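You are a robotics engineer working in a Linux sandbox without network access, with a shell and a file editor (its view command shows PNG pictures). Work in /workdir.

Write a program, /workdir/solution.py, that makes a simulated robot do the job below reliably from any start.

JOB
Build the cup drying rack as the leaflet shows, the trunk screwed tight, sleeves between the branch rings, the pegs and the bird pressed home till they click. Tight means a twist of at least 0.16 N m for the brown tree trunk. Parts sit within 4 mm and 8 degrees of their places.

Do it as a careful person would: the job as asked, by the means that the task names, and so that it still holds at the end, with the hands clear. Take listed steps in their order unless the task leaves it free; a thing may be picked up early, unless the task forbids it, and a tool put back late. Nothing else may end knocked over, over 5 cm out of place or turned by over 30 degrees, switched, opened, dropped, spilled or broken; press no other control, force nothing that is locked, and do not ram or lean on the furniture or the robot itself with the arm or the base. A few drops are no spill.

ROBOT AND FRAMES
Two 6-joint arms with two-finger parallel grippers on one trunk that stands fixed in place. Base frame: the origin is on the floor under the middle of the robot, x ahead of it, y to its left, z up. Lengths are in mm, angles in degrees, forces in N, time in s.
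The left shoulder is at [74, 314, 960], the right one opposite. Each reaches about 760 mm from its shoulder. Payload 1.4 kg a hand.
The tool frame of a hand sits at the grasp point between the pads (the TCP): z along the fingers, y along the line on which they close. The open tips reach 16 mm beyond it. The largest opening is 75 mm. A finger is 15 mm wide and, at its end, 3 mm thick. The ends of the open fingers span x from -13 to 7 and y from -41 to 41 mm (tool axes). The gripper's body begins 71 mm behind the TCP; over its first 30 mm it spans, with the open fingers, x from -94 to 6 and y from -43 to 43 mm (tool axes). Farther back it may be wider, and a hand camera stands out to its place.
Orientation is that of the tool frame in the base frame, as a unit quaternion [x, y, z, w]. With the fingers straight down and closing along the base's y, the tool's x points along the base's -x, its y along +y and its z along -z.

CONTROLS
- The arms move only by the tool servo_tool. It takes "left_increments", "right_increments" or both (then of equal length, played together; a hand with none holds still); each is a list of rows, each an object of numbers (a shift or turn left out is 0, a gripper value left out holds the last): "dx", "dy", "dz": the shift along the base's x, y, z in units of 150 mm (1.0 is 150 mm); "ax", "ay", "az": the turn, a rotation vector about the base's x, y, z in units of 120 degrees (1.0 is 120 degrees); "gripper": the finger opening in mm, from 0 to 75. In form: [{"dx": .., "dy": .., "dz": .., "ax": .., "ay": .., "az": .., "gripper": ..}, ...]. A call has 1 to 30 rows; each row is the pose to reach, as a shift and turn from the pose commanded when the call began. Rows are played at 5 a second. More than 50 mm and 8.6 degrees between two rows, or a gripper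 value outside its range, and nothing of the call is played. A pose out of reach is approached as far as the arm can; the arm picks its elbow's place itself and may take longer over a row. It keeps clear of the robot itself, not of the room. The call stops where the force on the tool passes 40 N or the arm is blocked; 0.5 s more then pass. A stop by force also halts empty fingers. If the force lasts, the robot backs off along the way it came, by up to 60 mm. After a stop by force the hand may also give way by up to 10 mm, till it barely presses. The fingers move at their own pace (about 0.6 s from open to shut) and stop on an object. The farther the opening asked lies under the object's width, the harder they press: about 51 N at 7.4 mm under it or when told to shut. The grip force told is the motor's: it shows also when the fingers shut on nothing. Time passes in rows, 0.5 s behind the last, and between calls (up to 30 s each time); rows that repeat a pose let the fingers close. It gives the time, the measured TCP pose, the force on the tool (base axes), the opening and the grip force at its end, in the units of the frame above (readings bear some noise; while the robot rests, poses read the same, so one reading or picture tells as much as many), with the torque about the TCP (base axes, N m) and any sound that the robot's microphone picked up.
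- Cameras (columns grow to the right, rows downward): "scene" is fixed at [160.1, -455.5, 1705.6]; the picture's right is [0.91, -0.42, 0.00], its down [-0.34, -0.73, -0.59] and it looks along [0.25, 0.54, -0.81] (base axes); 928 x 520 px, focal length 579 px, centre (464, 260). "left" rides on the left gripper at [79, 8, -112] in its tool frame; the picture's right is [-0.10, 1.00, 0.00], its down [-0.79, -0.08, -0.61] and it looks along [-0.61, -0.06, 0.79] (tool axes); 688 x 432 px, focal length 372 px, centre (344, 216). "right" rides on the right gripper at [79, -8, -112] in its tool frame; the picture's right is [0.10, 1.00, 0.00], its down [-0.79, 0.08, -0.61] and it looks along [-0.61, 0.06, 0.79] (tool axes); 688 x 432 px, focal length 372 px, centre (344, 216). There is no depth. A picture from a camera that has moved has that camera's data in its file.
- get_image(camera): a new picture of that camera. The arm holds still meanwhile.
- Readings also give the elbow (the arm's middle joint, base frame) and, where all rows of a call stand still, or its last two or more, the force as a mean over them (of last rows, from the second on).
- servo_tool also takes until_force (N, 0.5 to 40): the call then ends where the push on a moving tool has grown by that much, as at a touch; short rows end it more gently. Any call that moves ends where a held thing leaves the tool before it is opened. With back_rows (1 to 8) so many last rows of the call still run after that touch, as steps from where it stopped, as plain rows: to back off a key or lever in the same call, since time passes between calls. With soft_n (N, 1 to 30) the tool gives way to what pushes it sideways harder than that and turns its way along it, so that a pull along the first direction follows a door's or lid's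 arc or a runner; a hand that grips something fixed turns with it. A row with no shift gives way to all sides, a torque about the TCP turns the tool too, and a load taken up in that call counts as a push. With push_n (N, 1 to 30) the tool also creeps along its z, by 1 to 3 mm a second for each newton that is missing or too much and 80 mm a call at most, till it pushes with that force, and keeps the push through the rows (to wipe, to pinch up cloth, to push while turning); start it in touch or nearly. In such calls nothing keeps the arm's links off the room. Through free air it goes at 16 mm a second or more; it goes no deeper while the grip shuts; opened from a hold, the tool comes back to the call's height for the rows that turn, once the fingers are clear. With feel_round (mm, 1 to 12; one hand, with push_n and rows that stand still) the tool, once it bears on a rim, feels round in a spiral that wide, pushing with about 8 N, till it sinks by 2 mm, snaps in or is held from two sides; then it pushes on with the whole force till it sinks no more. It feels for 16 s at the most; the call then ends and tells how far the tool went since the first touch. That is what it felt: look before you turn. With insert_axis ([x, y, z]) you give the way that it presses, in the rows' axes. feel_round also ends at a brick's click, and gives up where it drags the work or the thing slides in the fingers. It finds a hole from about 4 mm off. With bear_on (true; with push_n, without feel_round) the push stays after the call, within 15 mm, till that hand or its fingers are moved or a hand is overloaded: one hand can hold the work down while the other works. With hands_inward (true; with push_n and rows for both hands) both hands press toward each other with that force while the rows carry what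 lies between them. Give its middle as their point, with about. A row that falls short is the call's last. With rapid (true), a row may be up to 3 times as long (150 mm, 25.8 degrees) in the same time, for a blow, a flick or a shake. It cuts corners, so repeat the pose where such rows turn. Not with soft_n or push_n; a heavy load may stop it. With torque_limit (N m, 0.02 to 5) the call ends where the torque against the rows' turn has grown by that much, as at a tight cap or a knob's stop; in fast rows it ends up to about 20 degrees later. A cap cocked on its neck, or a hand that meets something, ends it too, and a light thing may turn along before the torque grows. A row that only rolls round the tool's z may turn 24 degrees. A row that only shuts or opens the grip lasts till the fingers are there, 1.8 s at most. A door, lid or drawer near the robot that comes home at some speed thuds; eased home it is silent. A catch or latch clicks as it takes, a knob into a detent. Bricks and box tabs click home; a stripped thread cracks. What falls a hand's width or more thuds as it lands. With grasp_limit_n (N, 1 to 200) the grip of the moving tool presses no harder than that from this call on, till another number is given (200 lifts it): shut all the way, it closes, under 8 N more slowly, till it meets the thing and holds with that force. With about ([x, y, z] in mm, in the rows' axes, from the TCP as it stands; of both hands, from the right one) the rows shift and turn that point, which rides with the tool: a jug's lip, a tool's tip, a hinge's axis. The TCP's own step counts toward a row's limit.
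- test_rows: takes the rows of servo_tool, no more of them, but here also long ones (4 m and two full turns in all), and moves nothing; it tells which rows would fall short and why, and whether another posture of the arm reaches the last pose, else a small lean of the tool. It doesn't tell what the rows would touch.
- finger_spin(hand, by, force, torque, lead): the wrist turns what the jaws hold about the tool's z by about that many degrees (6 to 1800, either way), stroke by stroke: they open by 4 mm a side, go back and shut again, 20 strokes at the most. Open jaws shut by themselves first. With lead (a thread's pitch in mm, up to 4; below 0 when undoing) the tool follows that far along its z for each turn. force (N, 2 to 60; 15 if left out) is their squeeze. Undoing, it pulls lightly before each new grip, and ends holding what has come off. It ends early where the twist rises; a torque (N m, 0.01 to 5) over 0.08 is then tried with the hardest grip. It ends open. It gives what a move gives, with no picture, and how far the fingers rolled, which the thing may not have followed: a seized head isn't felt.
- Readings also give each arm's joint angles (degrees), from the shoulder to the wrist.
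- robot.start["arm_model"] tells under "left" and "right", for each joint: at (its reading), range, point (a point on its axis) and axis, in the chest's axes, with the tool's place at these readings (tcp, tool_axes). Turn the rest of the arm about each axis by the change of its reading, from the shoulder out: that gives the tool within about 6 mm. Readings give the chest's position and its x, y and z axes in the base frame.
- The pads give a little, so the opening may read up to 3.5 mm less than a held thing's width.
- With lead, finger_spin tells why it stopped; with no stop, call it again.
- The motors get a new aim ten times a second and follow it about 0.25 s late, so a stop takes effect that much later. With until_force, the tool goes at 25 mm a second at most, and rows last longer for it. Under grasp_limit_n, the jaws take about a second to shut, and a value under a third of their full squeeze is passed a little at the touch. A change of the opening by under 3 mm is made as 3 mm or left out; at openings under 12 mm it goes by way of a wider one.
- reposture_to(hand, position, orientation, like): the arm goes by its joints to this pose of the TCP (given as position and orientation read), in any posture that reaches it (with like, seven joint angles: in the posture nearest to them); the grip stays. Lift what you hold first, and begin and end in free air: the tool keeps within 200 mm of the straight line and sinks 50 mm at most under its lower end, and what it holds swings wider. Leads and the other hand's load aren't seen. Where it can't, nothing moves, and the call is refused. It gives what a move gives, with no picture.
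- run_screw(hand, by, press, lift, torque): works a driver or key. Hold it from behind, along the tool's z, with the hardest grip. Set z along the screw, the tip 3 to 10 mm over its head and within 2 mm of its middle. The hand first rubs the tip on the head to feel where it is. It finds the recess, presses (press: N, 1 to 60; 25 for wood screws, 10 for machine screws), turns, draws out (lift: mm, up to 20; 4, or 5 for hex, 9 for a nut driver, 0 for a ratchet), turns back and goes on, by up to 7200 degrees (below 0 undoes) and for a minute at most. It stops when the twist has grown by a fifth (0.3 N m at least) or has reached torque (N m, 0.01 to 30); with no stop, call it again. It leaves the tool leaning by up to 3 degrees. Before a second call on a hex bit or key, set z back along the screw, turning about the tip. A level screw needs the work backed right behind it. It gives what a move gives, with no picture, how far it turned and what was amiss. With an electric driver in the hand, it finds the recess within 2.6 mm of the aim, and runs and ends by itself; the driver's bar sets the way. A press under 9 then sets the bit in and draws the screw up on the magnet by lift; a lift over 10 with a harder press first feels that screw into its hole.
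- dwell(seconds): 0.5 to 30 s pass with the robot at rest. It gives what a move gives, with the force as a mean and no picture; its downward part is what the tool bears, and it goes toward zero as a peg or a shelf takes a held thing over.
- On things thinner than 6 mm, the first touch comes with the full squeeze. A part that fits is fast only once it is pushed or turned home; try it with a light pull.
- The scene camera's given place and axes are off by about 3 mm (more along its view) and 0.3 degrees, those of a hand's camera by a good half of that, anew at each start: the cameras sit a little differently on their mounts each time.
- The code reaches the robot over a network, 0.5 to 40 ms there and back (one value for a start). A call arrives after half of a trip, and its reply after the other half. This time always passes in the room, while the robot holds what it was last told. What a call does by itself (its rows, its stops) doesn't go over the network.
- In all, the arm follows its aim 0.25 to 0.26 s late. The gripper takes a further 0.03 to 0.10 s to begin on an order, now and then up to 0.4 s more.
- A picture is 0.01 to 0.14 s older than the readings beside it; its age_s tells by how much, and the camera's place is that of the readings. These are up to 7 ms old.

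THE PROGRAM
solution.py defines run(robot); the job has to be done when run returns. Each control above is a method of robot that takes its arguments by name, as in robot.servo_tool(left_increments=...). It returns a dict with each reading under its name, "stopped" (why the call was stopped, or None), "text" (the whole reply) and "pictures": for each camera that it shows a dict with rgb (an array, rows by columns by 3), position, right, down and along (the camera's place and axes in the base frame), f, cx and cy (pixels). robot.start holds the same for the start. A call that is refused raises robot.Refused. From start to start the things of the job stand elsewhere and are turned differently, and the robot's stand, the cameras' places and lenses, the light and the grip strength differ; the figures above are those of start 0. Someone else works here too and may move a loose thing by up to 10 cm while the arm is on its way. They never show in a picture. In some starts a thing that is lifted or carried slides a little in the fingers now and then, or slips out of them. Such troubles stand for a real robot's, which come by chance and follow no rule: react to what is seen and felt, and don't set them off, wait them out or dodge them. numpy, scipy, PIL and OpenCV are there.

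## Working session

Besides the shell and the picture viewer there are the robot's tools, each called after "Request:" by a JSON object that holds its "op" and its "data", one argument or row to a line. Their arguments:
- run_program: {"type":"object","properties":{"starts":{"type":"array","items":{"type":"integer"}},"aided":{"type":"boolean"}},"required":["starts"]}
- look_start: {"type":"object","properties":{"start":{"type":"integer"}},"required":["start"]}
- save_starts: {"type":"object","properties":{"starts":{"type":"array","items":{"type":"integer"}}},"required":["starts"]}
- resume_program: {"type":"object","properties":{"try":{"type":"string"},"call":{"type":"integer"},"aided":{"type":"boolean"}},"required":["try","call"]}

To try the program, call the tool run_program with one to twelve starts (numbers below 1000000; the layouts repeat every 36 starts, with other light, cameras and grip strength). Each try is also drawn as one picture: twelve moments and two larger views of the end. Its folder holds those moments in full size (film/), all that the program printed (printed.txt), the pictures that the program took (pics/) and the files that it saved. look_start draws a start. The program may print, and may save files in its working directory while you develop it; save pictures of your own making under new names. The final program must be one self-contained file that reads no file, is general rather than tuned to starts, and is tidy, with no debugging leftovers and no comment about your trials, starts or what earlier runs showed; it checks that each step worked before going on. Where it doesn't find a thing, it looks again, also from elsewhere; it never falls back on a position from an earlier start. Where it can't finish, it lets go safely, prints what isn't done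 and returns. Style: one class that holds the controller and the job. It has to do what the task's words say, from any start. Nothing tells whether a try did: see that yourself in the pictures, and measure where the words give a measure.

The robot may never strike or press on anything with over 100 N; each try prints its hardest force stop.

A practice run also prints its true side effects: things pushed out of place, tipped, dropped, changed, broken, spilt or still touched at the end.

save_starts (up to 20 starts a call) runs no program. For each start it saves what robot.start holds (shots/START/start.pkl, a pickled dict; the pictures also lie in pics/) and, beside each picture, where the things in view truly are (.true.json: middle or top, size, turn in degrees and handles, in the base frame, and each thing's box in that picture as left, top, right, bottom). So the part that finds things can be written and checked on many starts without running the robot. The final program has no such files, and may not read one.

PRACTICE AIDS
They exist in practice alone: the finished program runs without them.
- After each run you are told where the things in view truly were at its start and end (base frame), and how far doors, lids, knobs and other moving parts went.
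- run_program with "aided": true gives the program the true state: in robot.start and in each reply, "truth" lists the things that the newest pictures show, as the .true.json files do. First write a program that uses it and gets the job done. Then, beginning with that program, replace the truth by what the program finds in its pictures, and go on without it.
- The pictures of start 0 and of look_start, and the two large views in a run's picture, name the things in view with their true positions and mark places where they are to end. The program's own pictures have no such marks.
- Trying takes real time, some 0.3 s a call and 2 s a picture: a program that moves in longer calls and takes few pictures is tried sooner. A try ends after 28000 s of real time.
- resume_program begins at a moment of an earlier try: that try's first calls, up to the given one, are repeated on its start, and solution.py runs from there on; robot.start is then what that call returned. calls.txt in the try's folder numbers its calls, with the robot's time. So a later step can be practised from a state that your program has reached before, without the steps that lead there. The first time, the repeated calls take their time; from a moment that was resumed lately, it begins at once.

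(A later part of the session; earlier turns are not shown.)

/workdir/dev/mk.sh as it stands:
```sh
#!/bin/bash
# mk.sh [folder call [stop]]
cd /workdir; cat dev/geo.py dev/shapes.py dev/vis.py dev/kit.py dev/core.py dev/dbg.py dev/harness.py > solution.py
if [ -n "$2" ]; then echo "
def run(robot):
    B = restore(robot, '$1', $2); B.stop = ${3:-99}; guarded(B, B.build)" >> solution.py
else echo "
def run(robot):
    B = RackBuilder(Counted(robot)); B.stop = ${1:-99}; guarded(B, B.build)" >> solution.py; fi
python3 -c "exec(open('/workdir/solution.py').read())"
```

```bash
cd /workdir/dev; sed -n 518,1100p core.py
```

```text
    def plan_grasp(self, part, step):
        """The hand's pose on a part, in the part's frame, that suits both where it stands and where it goes."""
        sort = part.kind
        here, there = np.full((2, 2) + sort.fits.shape[1:], -50.0)
        grasps, fits = sort.grasps[0], sort.fits[0]
        here[:, fits] = self.rate_stand(sort, part.pose, grasps[fits], part)
        there[:, fits] = self.rate_seat(step, grasps[fits])
        there = best_spin(sort, there)
        blind = sort.blind[0]
        if sort is TRUNK:
            there[0] = np.where(blind > 0, np.minimum(there[0], 2 - blind / 8), there[0])
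        there[1] += sort.merit[0] - (blind > 0) * (1.2 + blind / 30)
        best = np.unravel_index((here[1] + there[1]).argmax(), fits.shape)
        return SimpleNamespace(part=part, grasp=grasps[best], worth=here[1][best] + there[1][best],
                               margin=min(here[0][best], there[0][best]), there=there)

    def better_place(self, part):
        """A place in the open from which a part is easy to take."""
        sort, foot = part.kind, ARM_FOOT[part.kind.hand]
        if sort is TRUNK:
            return self.base @ shift(*CLEARING)
        x, y = (grid.ravel() for grid in np.meshgrid(np.arange(-110, 111, 10.0), np.arange(-80, 81, 10.0)))
        spots = apply(self.trays[sort.hand], np.column_stack([x, y, np.full(len(x), TRAY_FLOOR)]))
        free = cKDTree(self.obstacles(part)[:, :2]).query(spots[:, :2])[0]
        return shift(*spots[np.argmax(np.minimum(free, 60) - 0.1 * np.abs(norm((spots - foot)[:, :2], axis=1) - 400))])

    def plan_detour(self, plan):
        """How to take a part and stand it elsewhere, so that it can be taken anew as its place needs."""
        part, sort, rest = plan.part, plan.part.kind, self.better_place(plan.part)
        here = np.full((2,) + sort.fits.shape, -50.0)
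        here[:, sort.fits] = self.rate_stand(sort, part.pose, sort.grasps[sort.fits], part)
        midway, detours = self.rate_stand(sort, rest, sort.grasps, part), []
        for spin in range(0, sort.period, 15):
            turned = np.roll(midway, -spin // 5, axis=-1)
            down = best_spin(sort, turned)
            first = np.unravel_index((here[1] + down[1] + sort.merit).argmax(), sort.fits.shape)
            second = (turned[1, 0] + plan.there[1]).argmax()
            margins = here[0][first], down[0][first], turned[0, 0].flat[second], plan.there[0].flat[second]
            worth = here[1][first] + down[1][first] + sort.merit[first] + turned[1, 0].flat[second] + plan.there[1].flat[second]
            detours.append(SimpleNamespace(grasp=sort.grasps[first], rest=rest @ turn(2, spin), worth=worth, margin=min(margins)))
        return max(detours, key=lambda detour: detour.worth)

    def fetch(self, step):
        """Takes a part for a step. One that can't be held as its place needs is first stood somewhere better."""
        sort = step[0]
        if not any(part.kind is sort for part in self.loose):
            self.search(sort, self.trays[sort.hand][:3, 3])
        parts = [part for part in self.loose if part.kind is sort]
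        in_the_way = [part for part in parts if self.floor_under(part.pose[:3, 3]) == BASE_TOP]
        if not parts:
            raise RuntimeError(f"no {sort.name} was found")
        plan = max((self.plan_grasp(part, step) for part in in_the_way or parts), key=lambda plan: plan.worth)
        self.note("plan", sort.name, plan.part.pose[:3, 3].round(), "worth %.1f margin %.1f" % (plan.worth, plan.margin)) #dbg
        for _ in range(2):
            if plan.margin >= 2 or sort.standing is not sort.shape or in_the_way and self.seated:
                break
            detour = self.plan_detour(plan)
            self.note("detour margin %.1f" % detour.margin, to_vector(detour.rest)[[0, 1, 5]].round()) #dbg
            if detour.margin < plan.margin + 0.8:
                break
            self.take(plan.part, detour.grasp)
            plan = self.plan_grasp(self.set_down(detour.rest), step)
            self.note("plan worth %.1f margin %.1f" % (plan.worth, plan.margin)) #dbg
        self.take(plan.part, plan.grasp)

    def take(self, part, grasp):
        """Picks up a part and measures how it lies in the fingers."""
        sort = part.kind
        hand, arm = sort.hand, self.arms[sort.hand]
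        self.note("take", sort.name, part.pose[:3, 3].round(), "tilt %.0f z %.0f" % (180 - lean_of(grasp), grasp[2, 3]), inverse(hand, part.pose @ grasp).round()) #dbg
        self.travel(hand, shift(z=40) @ part.pose @ grasp, grip=sort.thick + sort.gap)
        view = self.look(hand)
        found = see_standing(view, sort, part.pose)
        self.note("  seen %.2f/%d" % (found.share, found.count), to_vector(inv(part.pose) @ found.pose).round(1)); self.show(view, [(sort.standing, found.pose)]) #dbg
        if found.share < 0.6 or found.count < 30:
            self.loose = [other for other in self.loose if other is not part]
            self.rise(hand, 60)
            self.survey(hand)
            if self.missing(sort):
                self.search(sort, part.pose[:3, 3])
            raise RuntimeError(f"the {sort.name} was not where it had been")
        part.pose = found.pose
        self.glide(hand, shift(z=12) @ part.pose @ grasp)
        self.settle(hand, part.pose @ grasp)
        tool = self.tool(hand)
        self.fingers(hand, 0)
        self.note("  grip %.1f" % arm.width, "off", to_vector(inv(part.pose @ grasp) @ tool).round(1), "moved", to_vector(inv(tool) @ self.tool(hand))[:3].round(1)) #dbg
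        if not sort.thick - 2.7 < arm.width < sort.thick + 2.5:
            self.fingers(hand, sort.thick + sort.gap)
            self.rise(hand, 45)
            raise RuntimeError(f"the fingers missed the {sort.name}")
        self.loose = [other for other in self.loose if other is not part]
        self.held = SimpleNamespace(kind=sort, hand=hand, grasp=inv(tool) @ part.pose, origin=part.pose, share=1.0, tried=False)
        self.held.grasp[1, 3] -= apply(self.held.grasp, grasp[2, 3] * Z)[1]
        self.held.doubt = summed(found.doubt, spread((0.5, 1.5, 0.5), (1.2, 0.5, 1.5), inv(self.held.grasp)))
        self.held.prior, self.held.bias = self.held.grasp, np.zeros(3)
        self.rise(hand, 18, pace=5)
        self.rise(hand, 22 + self.height_to_clear(part.pose))
        self.see_held(self.look(hand))
        self.note("  lifted", self.text2); self.show(self.view, self.items2) #dbg

    def height_to_clear(self, pose):
        """How far a part that is on the trunk must rise to come off it."""
        place = (inv(self.base) @ pose)[:3, 3]
        return max(0.0, TRUNK_TOP - place[2]) if self.seated and norm(place[:2] - STUD) < 9 else 0.0

    def set_down(self, rest):
        """Stands the held part on a level place and lets go of it."""
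        held, sort, hand = self.held, self.held.kind, self.held.hand
        grasps = turn(2, np.arange(0, 360, sort.period)) @ inv(held.grasp)
        pose = rest @ grasps[self.rate_stand(sort, rest, grasps)[1].argmax()]
        self.travel(hand, shift(z=25) @ pose)
        self.glide(hand, shift(z=8) @ pose)
        self.glide(hand, shift(z=-4) @ pose, 3, free=False)
        self.ease(hand)
        part = SimpleNamespace(kind=sort, pose=upright(self.tool(hand) @ held.grasp), worth=0.5)
        self.note("  set down", part.pose[:3, 3].round(1), rest[:3, 3].round(1)) #dbg
        part.pose[2, 3] = rest[2, 3]
        self.fingers(hand, sort.thick + sort.gap)
        self.held = None
        self.loose.append(part)
        if sort is not TRUNK:
            self.rise(hand, 35)
        return part

    def see_held(self, view):
        """Measures anew how the part lies in the fingers; it may have slid between the pads. Gives what it hides."""
        held, shape = self.held, self.held.kind.shape
        if self.arms[held.hand].width < held.kind.thick - 4.5:
            raise RuntimeError(f"the {held.kind.name} slipped out")
        pads, pose = inv(held.prior), view.tool @ held.prior
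        hidden = self.cover(view, self.in_front(view, pose))
        sunk = shape.points[apply(inv(self.base) @ pose, shape.points)[:, 2] < -1]
        if len(sunk):
            hidden |= paint(view, [sunk], pose, 2)
        last = fit(view, shape, view.tool @ shift(*-held.bias) @ held.grasp, 0.3 * held.doubt, hidden)
        found = fit(view, shape, pose, held.doubt, hidden)
        found = first = last if last.score > found.score + 0.02 else found
        self.text2 = "held %.2f/%d" % (found.share, found.count) #dbg
        play = summed(spread((1.2, 0.5, 1.2), (0.5, 1.5, 1), pads), spread(0, (0, 0, 1.5)))
        if first.share < max(0.7, held.share - 0.11):
            doubt = summed(spread((4, 0.7, 4), (0.7, 5, 1), pads), spread(0, (0, 0, 3)))
            slides = [shift(z=z) for z in (0, -7, 7, -14, 14)] + [pads @ turn(1, angle) @ held.prior for angle in (-12, 12, -24, 24)]
            if held.kind.period in (90, 360):
                slides += [turn(2, spin) for spin in (-8, 8, -16, 16, -24, 24)]
            for slide in slides:
                slid = fit(view, shape, fit(view, shape, pose @ slide, doubt, hidden, draws=2500).pose, play, hidden)
                gain = min(0.22, max(0.1, (1 - first.share) / 2))
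                if slid.share > max(first.share + gain, found.share, 0.5) and slid.count > first.count:
                    found = slid
                if found.share > 0.92:
                    break
            self.text2 += " w%.2f" % found.share #dbg
            held.share = found.share
        held.share = max(held.share * (held.share < 1), found.share)
        if found is not first:
            held.prior, held.doubt, held.bias = inv(view.tool) @ found.pose, play, np.zeros(3)
            self.text2 += " SLID" #dbg
        self.text2 += " by %s sw %.1f" % (to_vector(inv(view.tool @ held.grasp) @ found.pose).round(1), found.swell); self.items2 = [(shape, found.pose)]; self.view = view #dbg
        if found.share > 0.4:
            held.grasp = shift(*held.bias) @ inv(view.tool) @ found.pose
        return paint(view, shape.solids, view.tool @ held.grasp, 3)

    def set_depth(self, above):
        """Moves the held part's estimate along the camera's ray, as it seemed that far above what it rests on."""
        held = self.held
        ray = held.grasp[:3, 3] - self.arms[held.hand].mount[:3, 3]
        fall = -(inv(self.base) @ self.tool(held.hand))[2, :3] @ ray
        change = ray * np.clip(above, -4, 4) / fall
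        held.grasp, held.bias = shift(*change) @ held.grasp, held.bias + change

    # ------------------------------------------------------------ putting it in

    def watch(self, entry, play=1.0, pressed=False):
        """Sees the held part and the rack in one picture; gives the part's pose on the base and whether that is sure."""
        view = self.look(self.held.hand)
        load, stack = self.see_held(view), entry == TRUNK_TOP
        sure = self.see_rack(view, load, play, stack, pressed) or self.see_rack(view, load, 6, stack, pressed)
        pose = inv(self.base) @ view.tool @ self.held.grasp
        self.note("    at", pose[:3, 3].round(1), "lean %.1f" % lean_of(pose), self.text2, self.text); self.show(view, self.items + self.items2) #dbg
        return pose, sure

    def landing(self, goal):
        """Where the held part would come down if only the shoulder moved.

        Gives the miss in x, y and yaw, the steps of the wrist that mend it, and the shoulder's step.
        """
        hand, grasp = self.held.hand, self.held.grasp
        pose, slopes = self.tool(hand) @ grasp, jacobian(hand, self.joints(hand), grasp[:3, 3])
        way = np.append(goal[:3, 3] - pose[:3, 3], to_vector(goal @ inv(pose))[5])
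        steps = np.linalg.solve(slopes[[0, 1, 2, 5]][:, [1, 3, 4, 5]], way)
        miss = np.append(way[:2] - slopes[:2, 1] * way[2] / slopes[2, 1], way[3])
        return miss, np.append(np.zeros(3), steps[1:]), steps[0]

    def nudge(self, hand, steps, use):
        """Turns some wrist joints a little. A joint sticks and has play, so it backs off and comes in from one side."""
        arm = self.arms[hand]
        target = arm.read + steps
        arm.rest = np.where(use, target + 0.3 * arm.fine, arm.rest)
        back, final = np.where(use, target - arm.lag - 1.0, arm.rest), np.where(use, target + arm.fine, arm.rest)
        self.send(hand, [*stepped(hand, arm.aim, back, 40, 7), back, final, final])
        arm.fine += 0.3 * np.clip(target - arm.read, -1, 1) * use
        self.trace.append((np.where(use, arm.read - target, np.nan)[3:]).round(1).tolist()) #dbg

    def line_up(self, goal, tolerance):
        """Nudges the wrist till the part would come down on the goal; gives how far it moved the part."""
        hand, moved = self.held.hand, None
        twist = {5: 6.0, 180: 0.7}.get(self.held.kind.period, 2.0)
        self.trace = [] #dbg
        for count in range(16):
            miss, steps, _ = self.landing(goal)
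            moved = norm(miss[:2]) if moved is None else moved
            if norm(miss[:2]) < tolerance + 0.03 * count and abs(miss[2]) < twist or count == 15:
                self.note("      lined up in", count, miss.round(1), "from %.1f" % moved, self.trace) #dbg
                break
            slopes = jacobian(hand, self.joints(hand), self.held.grasp[:3, 3])
            effect = np.abs(steps) * np.hypot(norm(slopes[:2], axis=0) / tolerance, slopes[5] / twist)
            self.nudge(hand, steps, effect >= min(0.6, effect.max()))
        return moved

    def approach(self, step):
        """Brings the held part near its place; gives the pose on the base at which it is to enter."""
        sort, place, entry, seat = step
        hand = sort.hand
        spins = turn(2, np.arange(0, 360, sort.period))
        margins, worth = self.rate_seat(step, spins @ inv(self.held.grasp))
        goal = shift(*place, entry) @ spins[worth.argmax()]
        tool = self.base @ goal @ inv(self.held.grasp)
        self.note("  enter margin %.1f" % margins[worth.argmax()], inverse(hand, tool).round()) #dbg
        self.set_base(self.base)
        # From a little behind, the camera sees more of the base.
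        firsts = shift(*apply(turn(2, yaw_of(tool)), np.outer((40, 20, 0), X)).T) @ shift(z=28) @ tool
        load = apply(firsts @ self.held.grasp, sort.shape.points[::4])
        gaps = cKDTree(self.obstacles()).query(load)[0].min(1)
        gaps = np.minimum(gaps - 5, self.margin(hand, firsts, sort.thick, self.obstacles()))
        self.travel(hand, firsts[np.argmax(np.append(gaps[:-1], 9) > 8) if entry < TRUNK_TOP else -1])
        if not self.watch(entry, 3)[1]:
            self.held.tried = False
            raise RuntimeError("the base was not where it had been")
        return goal

    def land(self, goal, aside):
        """Lines the held part up over a pose on the base, or aside of it, and lowers it with the shoulder alone."""
        hand, arm, slant, entry = self.held.hand, self.arms[self.held.hand], self.held.kind.slant, goal[2, 3]
< truncated lines 245-271 >
...s landed that far short of its place, lightly across; gives whether it caught."""
        hand, foot = self.held.hand, self.held.grasp[:3, 3]
        first = apply(self.tool(hand), foot)
        for drag in np.arange(1.0, 2.9, 0.3):
            self.press(hand, 1, foot, -np.sign(start) * drag)
            moved = norm((apply(self.tool(hand), foot) - first)[:2])
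            self.trace.append(round(float(moved), 1)) #dbg
            if moved > abs(start) + 9:
                return False
        return True

    def sinks(self, step):
        """Presses on a part that has landed; gives whether it has gone in. A part that snaps is pressed home."""
        sort, place, entry, seat = step
        held = self.held
        grasp, prior, foot = held.grasp, held.prior, held.grasp[:3, 3]
        for force in (11, 18, 23, 27) if sort.snaps else (6, 9):
            self.press(held.hand, force, foot)
            if self.clicked:
                self.ease(held.hand)
            if self.clicked:
                return True
            if force > 11:
                if force > 20 and heights.max() > -4.5:
                    break
                continue
            pose, sure = self.watch(entry, 3, pressed=True)
            # The height by the grasp as it was is the surer one: a part in a hole is hard to see.
            heights = np.array([pose[2, 3], (pose @ inv(held.grasp) @ grasp)[2, 3]]) - entry
            if not sort.snaps and heights.max() < -4.5 and norm(pose[:2, 3] - place) < 5:
                return True
            if sure and heights.min() > -1.2:
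                break
        if sure and held.prior is prior and abs(heights[0]) < (6 if sort.snaps else 3.5):
            self.set_depth(heights[0])
        return False

    def enter(self, step, goal):
        """Lands the held part on its place till it has gone in."""
        sort, hand = step[0], step[0].hand
        for aside in PROBES if sort.snaps or sort.slant else SWEEPS:
            self.land(goal, aside)
            unloaded, caught = self.base, True
            self.trace = [] #dbg
            if sort.slant:
                self.press(hand, 3, self.held.grasp[:3, 3], drag=2.5)
                self.stand_up(3, 1.5)
            elif abs(aside[0]) >= 3:
                caught = self.sweep(aside[0])
            else:
                self.press(hand, 3, self.held.grasp[:3, 3])
            caught = caught and self.sinks(step)
            self.note("  IN" if caught else "  MISS", sort.name, "attempt", aside, self.trace) #dbg
            self.base, self.base_doubt = unloaded, None
            if caught:
                return
            self.ease(hand)
        raise RuntimeError(f"the {sort.name} would not go in")

    def stand_up(self, force, drag):
        """Turns the held part upright about its foot, which goes on pressing down and towards the camera's side."""
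        hand, grasp = self.held.hand, self.held.grasp
        pose = self.tool(hand) @ grasp
        push = apply(turn(2, yaw_of(self.tool(hand))), (drag, 0, -force))
        path = inverse(hand, between(pose, upright(pose), np.linspace(0, 1, 7)[1:]) @ inv(grasp))
        self.follow(hand, [joints + yield_under(hand, joints, grasp[:3, 3], push) for joints in path], 9, free=False)

    def push_home(self, step, goal):
        """Takes the part, which has gone in, the rest of the way."""
        sort, place, entry, seat = step
        hand, grasp = sort.hand, self.held.grasp
        if entry == TRUNK_TOP and not sort.snaps:
            levels = np.arange(entry - 12, seat + 0.5, -2.0)
            poses = self.base @ shift(z=levels - entry) @ goal @ inv(grasp)
            clear = self.clearance(hand, poses, sort.thick + 9, self.obstacles()) > 2.5
            self.ease(hand)
            self.glide(hand, poses[max(0, np.argmin(np.append(clear, False)) - 1)], 6, free=False)
            self.note("    lowered to", (inv(self.base) @ self.tool(hand) @ grasp)[:3, 3].round(1), "want", levels[max(0, np.argmin(np.append(clear, False)) - 1)], self.reply[hand + "_ft_force"]) #dbg
        elif not sort.snaps:
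            self.press(hand, 6, grasp[:3, 3])
        self.ease(hand)

    def let_go(self, step):
        sort, place, entry, seat = step
        hand = sort.hand
        pose = inv(self.base) @ self.tool(hand) @ self.held.grasp
        self.fingers(hand, sort.thick + (sort.gap if sort is TRUNK else 9))
        self.held = None
        self.seated.append(SimpleNamespace(kind=sort, seat=shift(*place, seat) @ turn(2, yaw_of(pose))))

    def inspect(self, view, step):
        """The pose on the base in which a picture shows the part that was put in last, or None."""
        sort, place, entry, seat = step
        part = self.seated.pop()
        self.see_rack(view, paint(view, sort.standing.solids, self.base @ part.seat, 8), 2, stack=entry == TRUNK_TOP)
        hidden, best = self.cover(view, self.in_front(view, self.base @ part.seat), 2), None
        self.seated.append(part)
        for height in np.arange(0, entry - seat + 1, 8.0):
            for spin in (0, -12, 12, -26, 26) if sort.period == 90 else (0,):
                found = fit(view, sort.standing, self.base @ shift(z=height) @ part.seat @ turn(2, spin),
                            spread((0.6, 0.6, 2.5), (1.5, 1.5, min(4, sort.period / 20))), hidden, draws=3000)
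                if best is None or found.share > best.share + 0.08:
                    best = found
                if best.share > 0.75:
                    break
            if best.share > 0.55:
                break
        pose = inv(self.base) @ best.pose
        self.note("  CHECK", sort.name, "%.2f/%d" % (best.share, best.count), (pose[:3, 3] - (*place, seat)).round(1), "lean %.1f yaw %.1f" % (lean_of(pose), wrap(yaw_of(pose), sort.period)), "click", self.clicked, self.text); self.show(view, self.items + [(sort.standing, best.pose)]) #dbg
        return pose if best.share > 0.5 and best.count > 20 else None

    def check_seat(self, step):
        """Looks whether the part that was put in last sits as it should; if not, it counts as loose again."""
        sort, place, entry, seat = step
        part, faulty, fast = self.seated[-1], [], sort.snaps and self.clicked
        for aside in (None, 0, 35):
            view = self.look(sort.hand) if aside is None else self.look_at(sort.hand, apply(self.base, (*place, seat)), BASE_TOP + entry + 110, aside)
            pose = self.inspect(view, step)
            if pose is None:
                continue
            if fast == sort.snaps and pose[2, 3] < seat + 4.5 and lean_of(pose) < 7 and abs(wrap(yaw_of(pose), sort.period)) < 6:
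                part.seat = shift(*place, seat) @ turn(2, yaw_of(pose))
                return
            faulty.append(pose)
            if len(faulty) == 2 and not fast:
                self.seated.pop()
                self.loose.append(SimpleNamespace(kind=sort, pose=self.base @ pose, worth=1.0))
                raise RuntimeError(f"the {sort.name} does not sit right")
        if not faulty and not fast:
            self.seated.pop()
            self.search(sort, self.base[:3, 3])
            if not self.missing(sort):
                raise RuntimeError(f"the {sort.name} came to stand elsewhere")
            self.seated.append(part)
        self.doubts.append(f"the {sort.name} was put in, but not seen to sit right")

    def holds_round_trunk(self):
        """The hand's poses on the trunk for the longest safe stroke, in the order of tightening."""
        tilt, yaw = np.meshgrid((25.0, 30.0, 35.0, 40.0), np.arange(170, -100, -6.0), indexing="ij")
        holds = shift(z=125) @ hand_down(yaw, tilt)
        margins = self.margin(TRUNK.hand, shift(*apply(self.base, (*STUD, 3))) @ holds, 45, self.obstacles(self.seated[0]))
        worst = np.lib.stride_tricks.sliding_window_view(margins, 20, axis=1).min(-1)
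        row, first = np.unravel_index(np.argmax(np.minimum(worst, 14) - tilt[:, :1] / 5), worst.shape)
        self.note("screw", tilt[row, 0], yaw[row, first], worst[row, first]) #dbg
        return holds[row, first:first + 20]

    def see_trunk(self):
        """Measures where the trunk stands and how far it still is from its seat."""
        trunk, view = self.seated[0], self.look(TRUNK.hand)
        sure = self.see_rack(view, play=4)
        for play in (2, 7):
            found = fit(view, TRUNK.shape, self.base @ trunk.seat, spread((play, play, 1), (0.3, 0.3, 0)), draws=3000)
            if found.share > 0.6:
                break
        if found.share < 0.5:
            raise RuntimeError("the trunk was not seen on its stud")
        pose = inv(self.base) @ found.pose
        trunk.seat = shift(*STUD, np.clip(pose[2, 3], 0, 7))
        if norm(pose[:2, 3] - STUD) > 2.5:
            self.base, self.base_doubt = self.base @ shift(*(pose[:2, 3] - STUD)), None
        self.note("  trunk %.2f" % found.share, pose[:3, 3].round(1), "yaw %.1f" % yaw_of(self.base), self.text); self.show(view, self.items + [(TRUNK.shape, found.pose)]) if pose[2, 3] < 3 else 0 #dbg
        return pose[2, 3]

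    def screw_trunk(self):
        """Turns the trunk down in strokes till the twist has risen above what tightness asks."""
        hand, trunk, every = TRUNK.hand, self.seated[0], self.holds_round_trunk()

        def axis():
            return shift(*(self.base @ trunk.seat)[:3, 3])

        def stroke(holds, sink=0.0, **options):
            self.follow(hand, inverse(hand, shift(z=-sink) @ axis() @ holds), 25, **options)
            return self.reply[hand + "_moment"][2]

        def safe_holds():
            holds = every[self.margin(hand, axis() @ every, 45, self.obstacles(trunk)) > 4]
            if len(holds) < 6:
                raise RuntimeError("there is no room to turn the trunk")
            return holds

        holds = safe_holds()
        self.travel(hand, axis() @ holds[len(holds) // 2] @ shift(z=-60), grip=45)
        self.see_trunk()
        self.glide(hand, axis() @ holds[len(holds) // 2])
        try:
            stroke(holds[len(holds) // 2::-1])
            idle = np.mean([stroke(some) for some in np.array_split(holds, 3)])
            for _ in range(45):
                stroke(holds[::-1], grip=45, wait=3)
                height, holds = self.see_trunk(), safe_holds()
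                self.glide(hand, axis() @ holds[0])
                self.fingers(hand, 0)
                for some in np.array_split(holds[1:], 3 if height < 3 else 1):
                    twist = stroke(some, 2.0 if height < 3 else 1.2, free=False) - idle
                    self.note("    twist %.2f w %.1f" % (twist, self.arms[hand].width), "idle %.2f" % idle, self.reply[hand + "_ft_force"]) #dbg
                    self.firm += twist > TIGHT + 0.04 and height < 3
                    if self.firm >= 2:
                        trunk.seat = shift(*STUD, 0)
                        return
            raise RuntimeError("the trunk did not come tight")
        finally:
            self.ease(hand)
            self.fingers(hand, 45)
            self.glide(hand, self.tool(hand) @ shift(z=-45))
            self.rise(hand, 30)

    def put_in(self, step):
        """Puts a part in its place. One that is held from a failed try has most likely slid, and is taken anew."""
        sort = step[0]
        if self.held and self.held.tried and sort.standing is sort.shape:
            self.set_down(self.better_place(self.held))
        if self.held is None:
            self.fetch(step)
        self.clicked, self.held.tried = False, True
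        goal = self.approach(step)
        try:
            self.enter(step, goal)
            self.push_home(step, goal)
        except RuntimeError:
            if not (sort.snaps and self.clicked):
                raise
        self.let_go(step)
        self.rise(sort.hand, 85 if sort is TRUNK else 32 if step[2] < TRUNK_TOP else 45)

    def install(self, index):
        """Does a step of the leaflet, or what is left of it."""
        if len(self.seated) == index:
            self.put_in(LEAFLET[index])
        self.check_seat(LEAFLET[index])

    # ------------------------------------------------------------ the job

    def persist(self, action, *arguments):
        """Does something; after a trouble it gets clear, takes its bearings anew and tries again."""
        for count in range(5):
            try:
                if count:
                    self.recover()
                return action(*arguments)
            except (RuntimeError, self.robot.Refused) as trouble:
                self.note("TROUBLE", trouble); self.checkpoint("trouble") #dbg
                if count == 4 or count == 2 and "found" in str(trouble):
                    raise

    def recover(self):
        hand = self.active
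        self.ease(hand)
        if self.held and self.arms[self.held.hand].width < self.held.kind.thick - 4.5:
            self.held = None
        self.rise(hand, 40 + (self.height_to_clear(self.tool(hand) @ self.held.grasp) if self.holds(hand) else 0))
        if self.trays:
            self.find_base(hand)
        if self.placed and not any(part.kind is HOLDER for part in self.seated):
            self.bring_base(25, 12)

    def prepare(self):
        self.persist(self.calibrate)
        for hand in ("right", "left"):
            self.persist(self.survey, hand)
        self.far = max(tray[0, 3] for tray in self.trays.values()) + 165
        self.note("FOUND", len(self.loose), [(p.kind.name[:3], *p.pose[:2, 3].round().astype(int).tolist(), round(float(p.worth), 2)) for p in self.loose]); self.checkpoint("surveyed") #dbg
        self.persist(self.bring_base)
        self.placed = True

    def build(self):
        if not self.trays:
            self.prepare()
        while len(self.seated) < min(len(LEAFLET), self.stop):
            self.checkpoint("step %d" % len(self.seated)) #dbg
            if len(self.seated) in self.skip: self.seated.append(SimpleNamespace(kind=YELLOW, seat=self.seated[1].seat)); continue #dbg
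            count = len(self.seated) #dbg
            try:
                if len(self.seated) == 1 and self.firm < 2:
                    self.persist(self.screw_trunk)
                    self.persist(self.find_base, TRUNK.hand)
                    self.persist(self.bring_base, 25, 12)
                    continue
                self.persist(self.install, len(self.seated))
            except (RuntimeError, self.robot.Refused) as trouble:
                print("GAVE UP", len(self.seated), trouble); self.note("GAVE UP", len(self.seated)) #dbg
                if self.held:
                    self.set_down(shift(z=4) @ upright(self.held.origin))
                if count == 0 or self.firm < 2: break #dbg
                if count == len(self.seated): self.seated.append(SimpleNamespace(kind=LEAFLET[count][0], seat=shift(0, 0, -400))) #dbg
        self.checkpoint("end") #dbg
        for hand in HANDS:
            self.park(hand)
        print(self.doubts); score(self) #dbg
```

```bash
cd /workdir/dev; cat kit.py; cat dbg.py harness.py
```

```text
# ---------------------------------------------------------------- the kit and the leaflet

TABLE, TRAY_FLOOR, TRAY_RIM, BASE_TOP = 745.0, 749.0, 762.0, 765.0
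TRAYS = {"left": ("purple", np.array([146.0, 108.5])), "right": ("black", np.array([146.0, 118.5]))}
TRUNK_TOP = 172.0
TIGHT = 0.16  # N m
IN_SIGHT = 33.0  # how far the tilt may swing a part's foot towards the camera before it leaves the picture


def kind(name, hand, shape, thick, pinch, depth, tilts, *, standing=None, period=5, gap=16.0,
         snaps=False, sides=(), slant=0.0, higher=0.0, shun=0.0):
    """A sort of part and how it is handled.

    thick is its width between the pads, which hold it pinch above its foot and depth beyond the TCP; gap is the
    further opening on the way to it. tilts are the least, best and greatest tilt of the hand, and sides the yaws of
    the hand that fit its faces. It looks the same after a turn by period, and like standing where it stands.
    """
    least, best, most = tilts
    extra, tilt, yaw = np.meshgrid(np.unique([0.0, higher]), np.arange(least, most + 1, 5.0), np.arange(0, 360, 5.0),
                                   indexing="ij")
    height = np.clip(IN_SIGHT / np.sin(np.radians(tilt + 0.1)), *pinch) + extra
    grasps = shift(z=height) @ hand_down(yaw, tilt) @ shift(-shun * ramp(tilt, 20, 35), 0, -depth)
    fits, merit = np.isin(yaw, sides), -0.04 * np.abs(tilt - best) - 0.001 * (tilt - best) ** 2 - 0.12 * extra
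    if not sides:
        limbs = shape.points[norm(shape.points[:, :2], axis=1) > thick / 2 + 4.5]
        room = hand_distance(hand, (thick, thick + gap), apply(inv(grasps), limbs)).min(-1, initial=9)
        fits, merit = room > 0.5, merit + 0.4 * np.minimum(room, 4)
    blind = inv(grasps)[..., 0, 3] - IN_SIGHT - 1
    return SimpleNamespace(name=name, hand=hand, shape=shape, standing=standing or shape, thick=thick, gap=gap,
                           period=period, snaps=snaps, slant=slant, grasps=grasps, fits=fits, merit=merit, blind=blind)


TRUNK = kind("trunk", "right", trunk_model(), 11.6, (112, 112), 0, (5, 10, 45), gap=32)
YELLOW = kind("yellow peg", "left", peg_model("yellow", 61), 11.9, (47, 47), 0, (10, 22, 45), snaps=True,
              standing=peg_model("yellow", 61, planted=True))
TEAL = kind("teal peg", "left", peg_model("teal", 106), 11.9, (58, 86), 0, (10, 20, 45), snaps=True,
            standing=peg_model("teal", 106, planted=True))
HOOP = kind("hoop", "left", hoop_model(), 12, (64, 64), 0, (0, 12, 25), standing=hoop_model(planted=True), period=180,
            sides=(90, 270))
HOLDER = kind("holder", "right", tube_model("blue", 20, 52, 17, 0.0), 40, (40, 40), 3, (0, 10, 35), slant=13.0)
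GREEN, ORANGE, PINK = (kind(colour + " ring", "right", ring_model(colour, reach), 28, (10.5, 10.5), 10.5, (0, 15, 40), period=90, shun=3)
                       for colour, reach in (("green", 47.0), ("orange", 39.4), ("pink", 31.4)))
SLEEVE = kind("sleeve", "right", tube_model("brown", 11, 20, 6.4, 1.25), 22, (14, 14), 9, (0, 15, 45))
BIRD = kind("bird", "right", bird_model(), 22.4, (15, 15), 6, (0, 15, 50), period=360, snaps=True, higher=11.0)

# Each step: the part, its place on the base, the height at which it enters and the height at which it sits.
LEAFLET = ([(TRUNK, STUD, 16.0, 6.0)]
           + [(YELLOW, hole, 0.0, -11.5) for hole in YELLOW_HOLES]
           + [(TEAL, hole, 0.0, -11.5) for hole in TEAL_HOLES]
           + [(HOOP, place, 0.0, -12.0) for place in HOOP_PLACES]
           + [(HOLDER, WELL, 0.0, -12.0)]
           + [(part, STUD, TRUNK_TOP, seat) for part, seat in
              ((GREEN, 80.0), (SLEEVE, 94.0), (ORANGE, 114.0), (SLEEVE, 128.0), (PINK, 148.0), (BIRD, 162.0))])

# Where a part is landed, try after try: that far towards the camera and to the side of its place.
# From 3 mm off or more it is swept across the place.
PROBES = [(0, 0), (0, 0), (0, 0), (-1.3, 0), (1.3, 0), (0, 1.3), (0, -1.3), (-2.6, 0), (2.6, 0), (-3, 0)]
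SWEEPS = [(0.3, 0), (4, 0), (0, 0), (-3, 0), (4, 1), (4, -1), (-1.5, 0), (1.8, 0), (6, 0), (-5, 0)]

FRICTION_LAG = np.array([0.35, 1.45, 0.7, 1.25, 1.1, 0.7])  # degrees by which each joint trails its aim
STIFFNESS = np.array([80.0, 80.0, 80.0, 10.0, 10.0, 10.0])  # N m per radian
SHOULDER_ONLY = np.eye(6)[1]
STAND_FRONT, STAND_TOP = 166.0, 868.0  # the plate that carries the arms


def tray_rim(hand):
    """Points along the rim of a hand's tray."""
    corners = (TRAYS[hand][1] - 3) * np.array([(1, 1), (-1, 1), (-1, -1), (1, -1)])
    flat = np.linspace(corners, np.roll(corners, 1, axis=0), 60).reshape(-1, 2)
    return np.vstack([np.column_stack([flat, np.full(len(flat), z)]) for z in (TRAY_RIM - 6, TRAY_RIM)])


def best_spin(sort, rating):
    """For each yaw of the hand on a part, the best rating among the yaws that the part's symmetry makes alike."""
    spins = rating.reshape(rating.shape[:-1] + (-1, sort.period // 5))
    return np.broadcast_to(spins.max(-2, keepdims=True), spins.shape).reshape(rating.shape).copy()


def slanted(grasp, slant):
    """The lean of a part towards the camera's side, given the hand's pose in the part's frame."""
    side = turn(2, yaw_of(grasp))
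    return side @ turn(1, slant) @ inv(side)


def see_standing(view, sort, pose):
    """The fit of a part that stands near a pose. It may lean in its hole in the tray, or be farther off than thought."""
    spin = min(4, sort.period / 30)
    best = fit(view, sort.standing, pose, spread((4, 4, 1.2), (0.6, 0.6, spin)), draws=3000)
    for start, doubt in ((best.pose, spread((2, 2, 1.2), (0.6, 0.6, spin))), (pose, spread((6, 6, 2.5), (0.6, 0.6, 2 * spin))),
                         (best.pose, spread((3, 3, 1.2), (3, 3, spin)))):
        if best.score < 0.8:
            found = fit(view, sort.standing, start, doubt, draws=4000)
            found = fit(view, sort.standing, found.pose, spread((1.5, 1.5, 1.2), (0.6, 0.6, spin)))
            best = found if found.score > best.score + 0.12 else best
    return best


def yield_under(hand, joints, point, force, twist=0.0):
    """How far the joints' aims must lead for the tool to exert a force at a point and a twist about the vertical."""
    slopes = jacobian(hand, joints, point)
    return np.degrees((np.degrees(slopes[:3].T @ force) / 1000 + slopes[5] * twist) / STIFFNESS)


np.set_printoptions(precision=2, suppress=True, linewidth=200)
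def overlay(view, items, scale=2, crop=None, hidden=None):
    im = cv2.resize(np.clip(view.rgb, 0, 255).astype('u1')[:, :, ::-1], None, fx=scale, fy=scale, interpolation=cv2.INTER_CUBIC).copy()
    allp = []
    for shape, pose in [(p, pose) for s, pose in items for p in [s] + s.insets]:
        P, N = outline(view, shape, pose, view.hidden if hidden is None else hidden)
        if not len(P): continue
        f = project(view, apply(pose, P)); allp.append(f)
        o, w = find_edges(view, f, N, 3, np.repeat(shape.colour, len(f)), 3)
        ok = (w * (abs(o) < 1.2)).max(1) > .3
        for u, k in zip((f + .5) * scale, ok):
            cv2.circle(im, (int(u[0]), int(u[1])), 1 if scale > 2 else 0, (255, 0, 255) if k else (0, 0, 255), -1)
    if crop and allp:
        c = (np.vstack(allp).min(0) + np.vstack(allp).max(0)) / 2 * scale
        im = cv2.getRectSubPix(im, crop, (float(int(c[0])), float(int(c[1]))))
    return im
def tile(ims, cols, name='/workdir/z.png'):
    ims = list(ims)
    while len(ims) % cols: ims.append(np.zeros_like(ims[0]))
    cv2.imwrite(name, np.vstack([np.hstack(ims[i:i + cols]) for i in range(0, len(ims), cols)]))


import pickle, os, glob, time, traceback, io
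class Counted:
    def __init__(self, robot, n=0):
        self._r, self.n, self.start, self.Refused = robot, n, robot.start, robot.Refused
    def __getattr__(self, name):
        f = getattr(self._r, name)
        def call(*a, **k):
            self.n += 1
            return f(*a, **k)
        return call
ALLK = {s[0].name: s[0] for s in LEAFLET}
class P_(pickle.Pickler):
    def persistent_id(self, o): return o.name if isinstance(o, SimpleNamespace) and hasattr(o, 'thick') and hasattr(o, 'merit') else None
class U_(pickle.Unpickler):
    def persistent_load(self, n): return ALLK[n]
T0 = time.time(); LOGF = []; META = []
def _note(self, *a):
    if not LOGF: LOGF.append(open('log.txt', 'w'))
    print('%4d' % self.robot.n, *a, file=LOGF[0], flush=True)
def _keep(self, v):
    v.n = self.robot.n; META.append({**{k: x for k, x in vars(v).items() if k not in ('rgb', 'hidden')}, 'width': self.arms[v.hand].width, 'base': self.base, 'grasp': self.held and self.held.grasp, 'kind': self.held and self.held.kind.name, 'seated': [(p.kind.name, p.seat) for p in self.seated]})
    pickle.dump(META, open('meta.pkl', 'wb'))
def _show(self, v, items):
    cv2.imwrite('o%04d.jpg' % v.n, overlay(v, items, 1))
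def _checkpoint(self, tag):
    d = {k: v for k, v in self.__dict__.items() if k not in ('robot', 'reply', 'view', 'items', 'items2')}
    P_(open(f'state_{self.robot.n}.pkl', 'wb')).dump(d); self.note('CHECKPOINT', tag, 't=%.0f' % (time.time() - T0))
RackBuilder.note, RackBuilder.keep, RackBuilder.show, RackBuilder.checkpoint, RackBuilder.stop = _note, _keep, _show, _checkpoint, 99
RackBuilder.skip = ()
def restore(robot, folder, n):
    B = RackBuilder.__new__(RackBuilder); B.__dict__.update(U_(open(f'/workdir/runs/{folder}/state_{n}.pkl', 'rb')).load())
    B.robot = Counted(robot, n); B.read(robot.start); return B
def guarded(B, f):
    try: f()
    except Exception as e:
        B.note('CRASH', traceback.format_exc()[-900:]); print('CRASH', B.robot.n, repr(e))
    print('seated', len(B.seated), 'calls', B.robot.n, 'real %.0f' % (time.time() - T0))
TRUTHS = []
_old_getattr = Counted.__getattr__
def _ga(self, name):
    f = _old_getattr(self, name)
    def call(*a, **k):
        r = f(*a, **k)
        if name == 'get_image' and 'truth' in r:
            TRUTHS.append((self.n, r['truth'])); pickle.dump(TRUTHS, open('truth.pkl', 'wb'))
        return r
    return call
Counted.__getattr__ = _ga
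def score(B):
    r = B.robot.get_image(camera='scene')
    if 'truth' not in r: return
    T = list(r['truth']); names = {t['name'] for t in T}
    for n, tr in TRUTHS[::-1]:
        new = [t for t in tr if t['name'] not in names]; T += new; names |= {t['name'] for t in new}
    b = [t for t in T if 'base' in t['name']][0]; base = shift(*b['centre'][:2], 0) @ turn(2, b['yaw'])
    W = {'trunk': [(*STUD, 852)], 'yellow': [(*h, 784) for h in YELLOW_HOLES], 'teal': [(*h, 807) for h in TEAL_HOLES], 'hoop': [(*h, 788) for h in HOOP_PLACES],
         'holder': [(*WELL, 779)], 'green branch': [(*STUD, 858)], 'orange': [(*STUD, 892)], 'pink': [(*STUD, 926)], 'sleeve': [(*STUD, 869), (*STUD, 903)], 'bird': [(*STUD, 944.5)]}
    bad, info = [], []
    for t in T:
        k = [k for k in W if k in t['name']]
        if not k: continue
        k = k[-1]; p = apply(inv(base), t['centre']); e = min((p - w for w in W[k]), key=norm)
        y = wrap(t['yaw'] - b['yaw'], 90) if k in ('green branch', 'orange', 'pink', 'bird', 'hoop') else 0
        s = '%s %s y%.0f t%s' % (k[:6], e.round().astype(int).tolist(), y, t.get('tilt'))
        if k in ('green branch', 'orange', 'pink', 'bird'): info.append('%s%.0f' % (k[0], y))
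        if k == 'bird': info.append(str(e.round().astype(int).tolist()))
        if norm(e) > (3.2 if k != 'bird' else 6) or abs(y) > 6 or t.get('tilt', 0) > 5: bad.append(s)
    B.note('SCORE', len(T), 'BAD' if bad else 'ok', bad, *info)
```

```bash
cd /workdir/dev; sed -n 758,792p core.py; cd ..; dev/mk.sh; cat dev/ov.sh
```

```text
    def land(self, goal, aside):
        """Lines the held part up over a pose on the base, or aside of it, and lowers it with the shoulder alone."""
        hand, arm, slant, entry = self.held.hand, self.arms[self.held.hand], self.held.kind.slant, goal[2, 3]
        grasp = inv(self.held.grasp)
        goal = goal @ shift(*apply(turn(2, yaw_of(grasp)), (aside[0] - 0.2 * slant, aside[1], 0))) @ slanted(grasp, slant)
        hover, near = 12.0 if entry == TRUNK_TOP else 8.0, False
        for _ in range(5):
            if not near:
                for height, pace in ((hover + 7, 10), (hover, 4)):
                    self.glide(hand, self.base @ shift(z=height) @ goal @ inv(self.held.grasp), pace)
                arm.rest = arm.read + 0.25 * np.clip(arm.aim - arm.read, -arm.lag, arm.lag)
                self.trace = [] #dbg
                self.nudge(hand, self.landing(self.base @ goal)[1], np.arange(6) > 2)
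            pose, sure = self.watch(entry, 1.5)
            if not sure:
                raise RuntimeError("the base was lost from sight")
            above = pose[2, 3] - entry
            near = above > 3.5 and lean_of(inv(goal) @ pose) < 4 and norm((pose - goal)[:2, 3]) < 12
            hover += np.clip(7 - above, 0, 8) * (above <= 3.5)
            if near and self.line_up(self.base @ goal, 0.55) < 3:
                break
        if not near:
            raise RuntimeError(f"the {self.held.kind.name} could not be lined up")
        drop = self.landing(self.base @ goal)[2] + arm.read[1] - arm.rest[1]
        dips = [0, 1.0, *np.linspace(1.2, 2.5 + drop, 6), 2.5 + drop]
        self.send(hand, arm.rest + np.outer(dips, SHOULDER_ONLY))
        self.note("      dropped", (inv(self.base) @ self.tool(hand) @ self.held.grasp)[:3, 3].round(1)) #dbg

    def sweep(self, start):
        """Drags the foot of a part, which has landed that far short of its place, lightly across; gives whether it caught."""
        hand, foot = self.held.hand, self.held.grasp[:3, 3]
        first = apply(self.tool(hand), foot)
        for drag in np.arange(1.0, 2.9, 0.3):
            self.press(hand, 1, foot, -np.sign(start) * drag)
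#!/bin/bash
for d in /workdir/runs/$1_start*; do echo "== ${d##*/}"; grep -E "TROUBLE|GAVE|SCORE|CRASH|NEWS" $d/log.txt | grep -v "heard: snap$" | sed 's/  */ /g' | cut -c1-${2:-130} | uniq -f1; done
```

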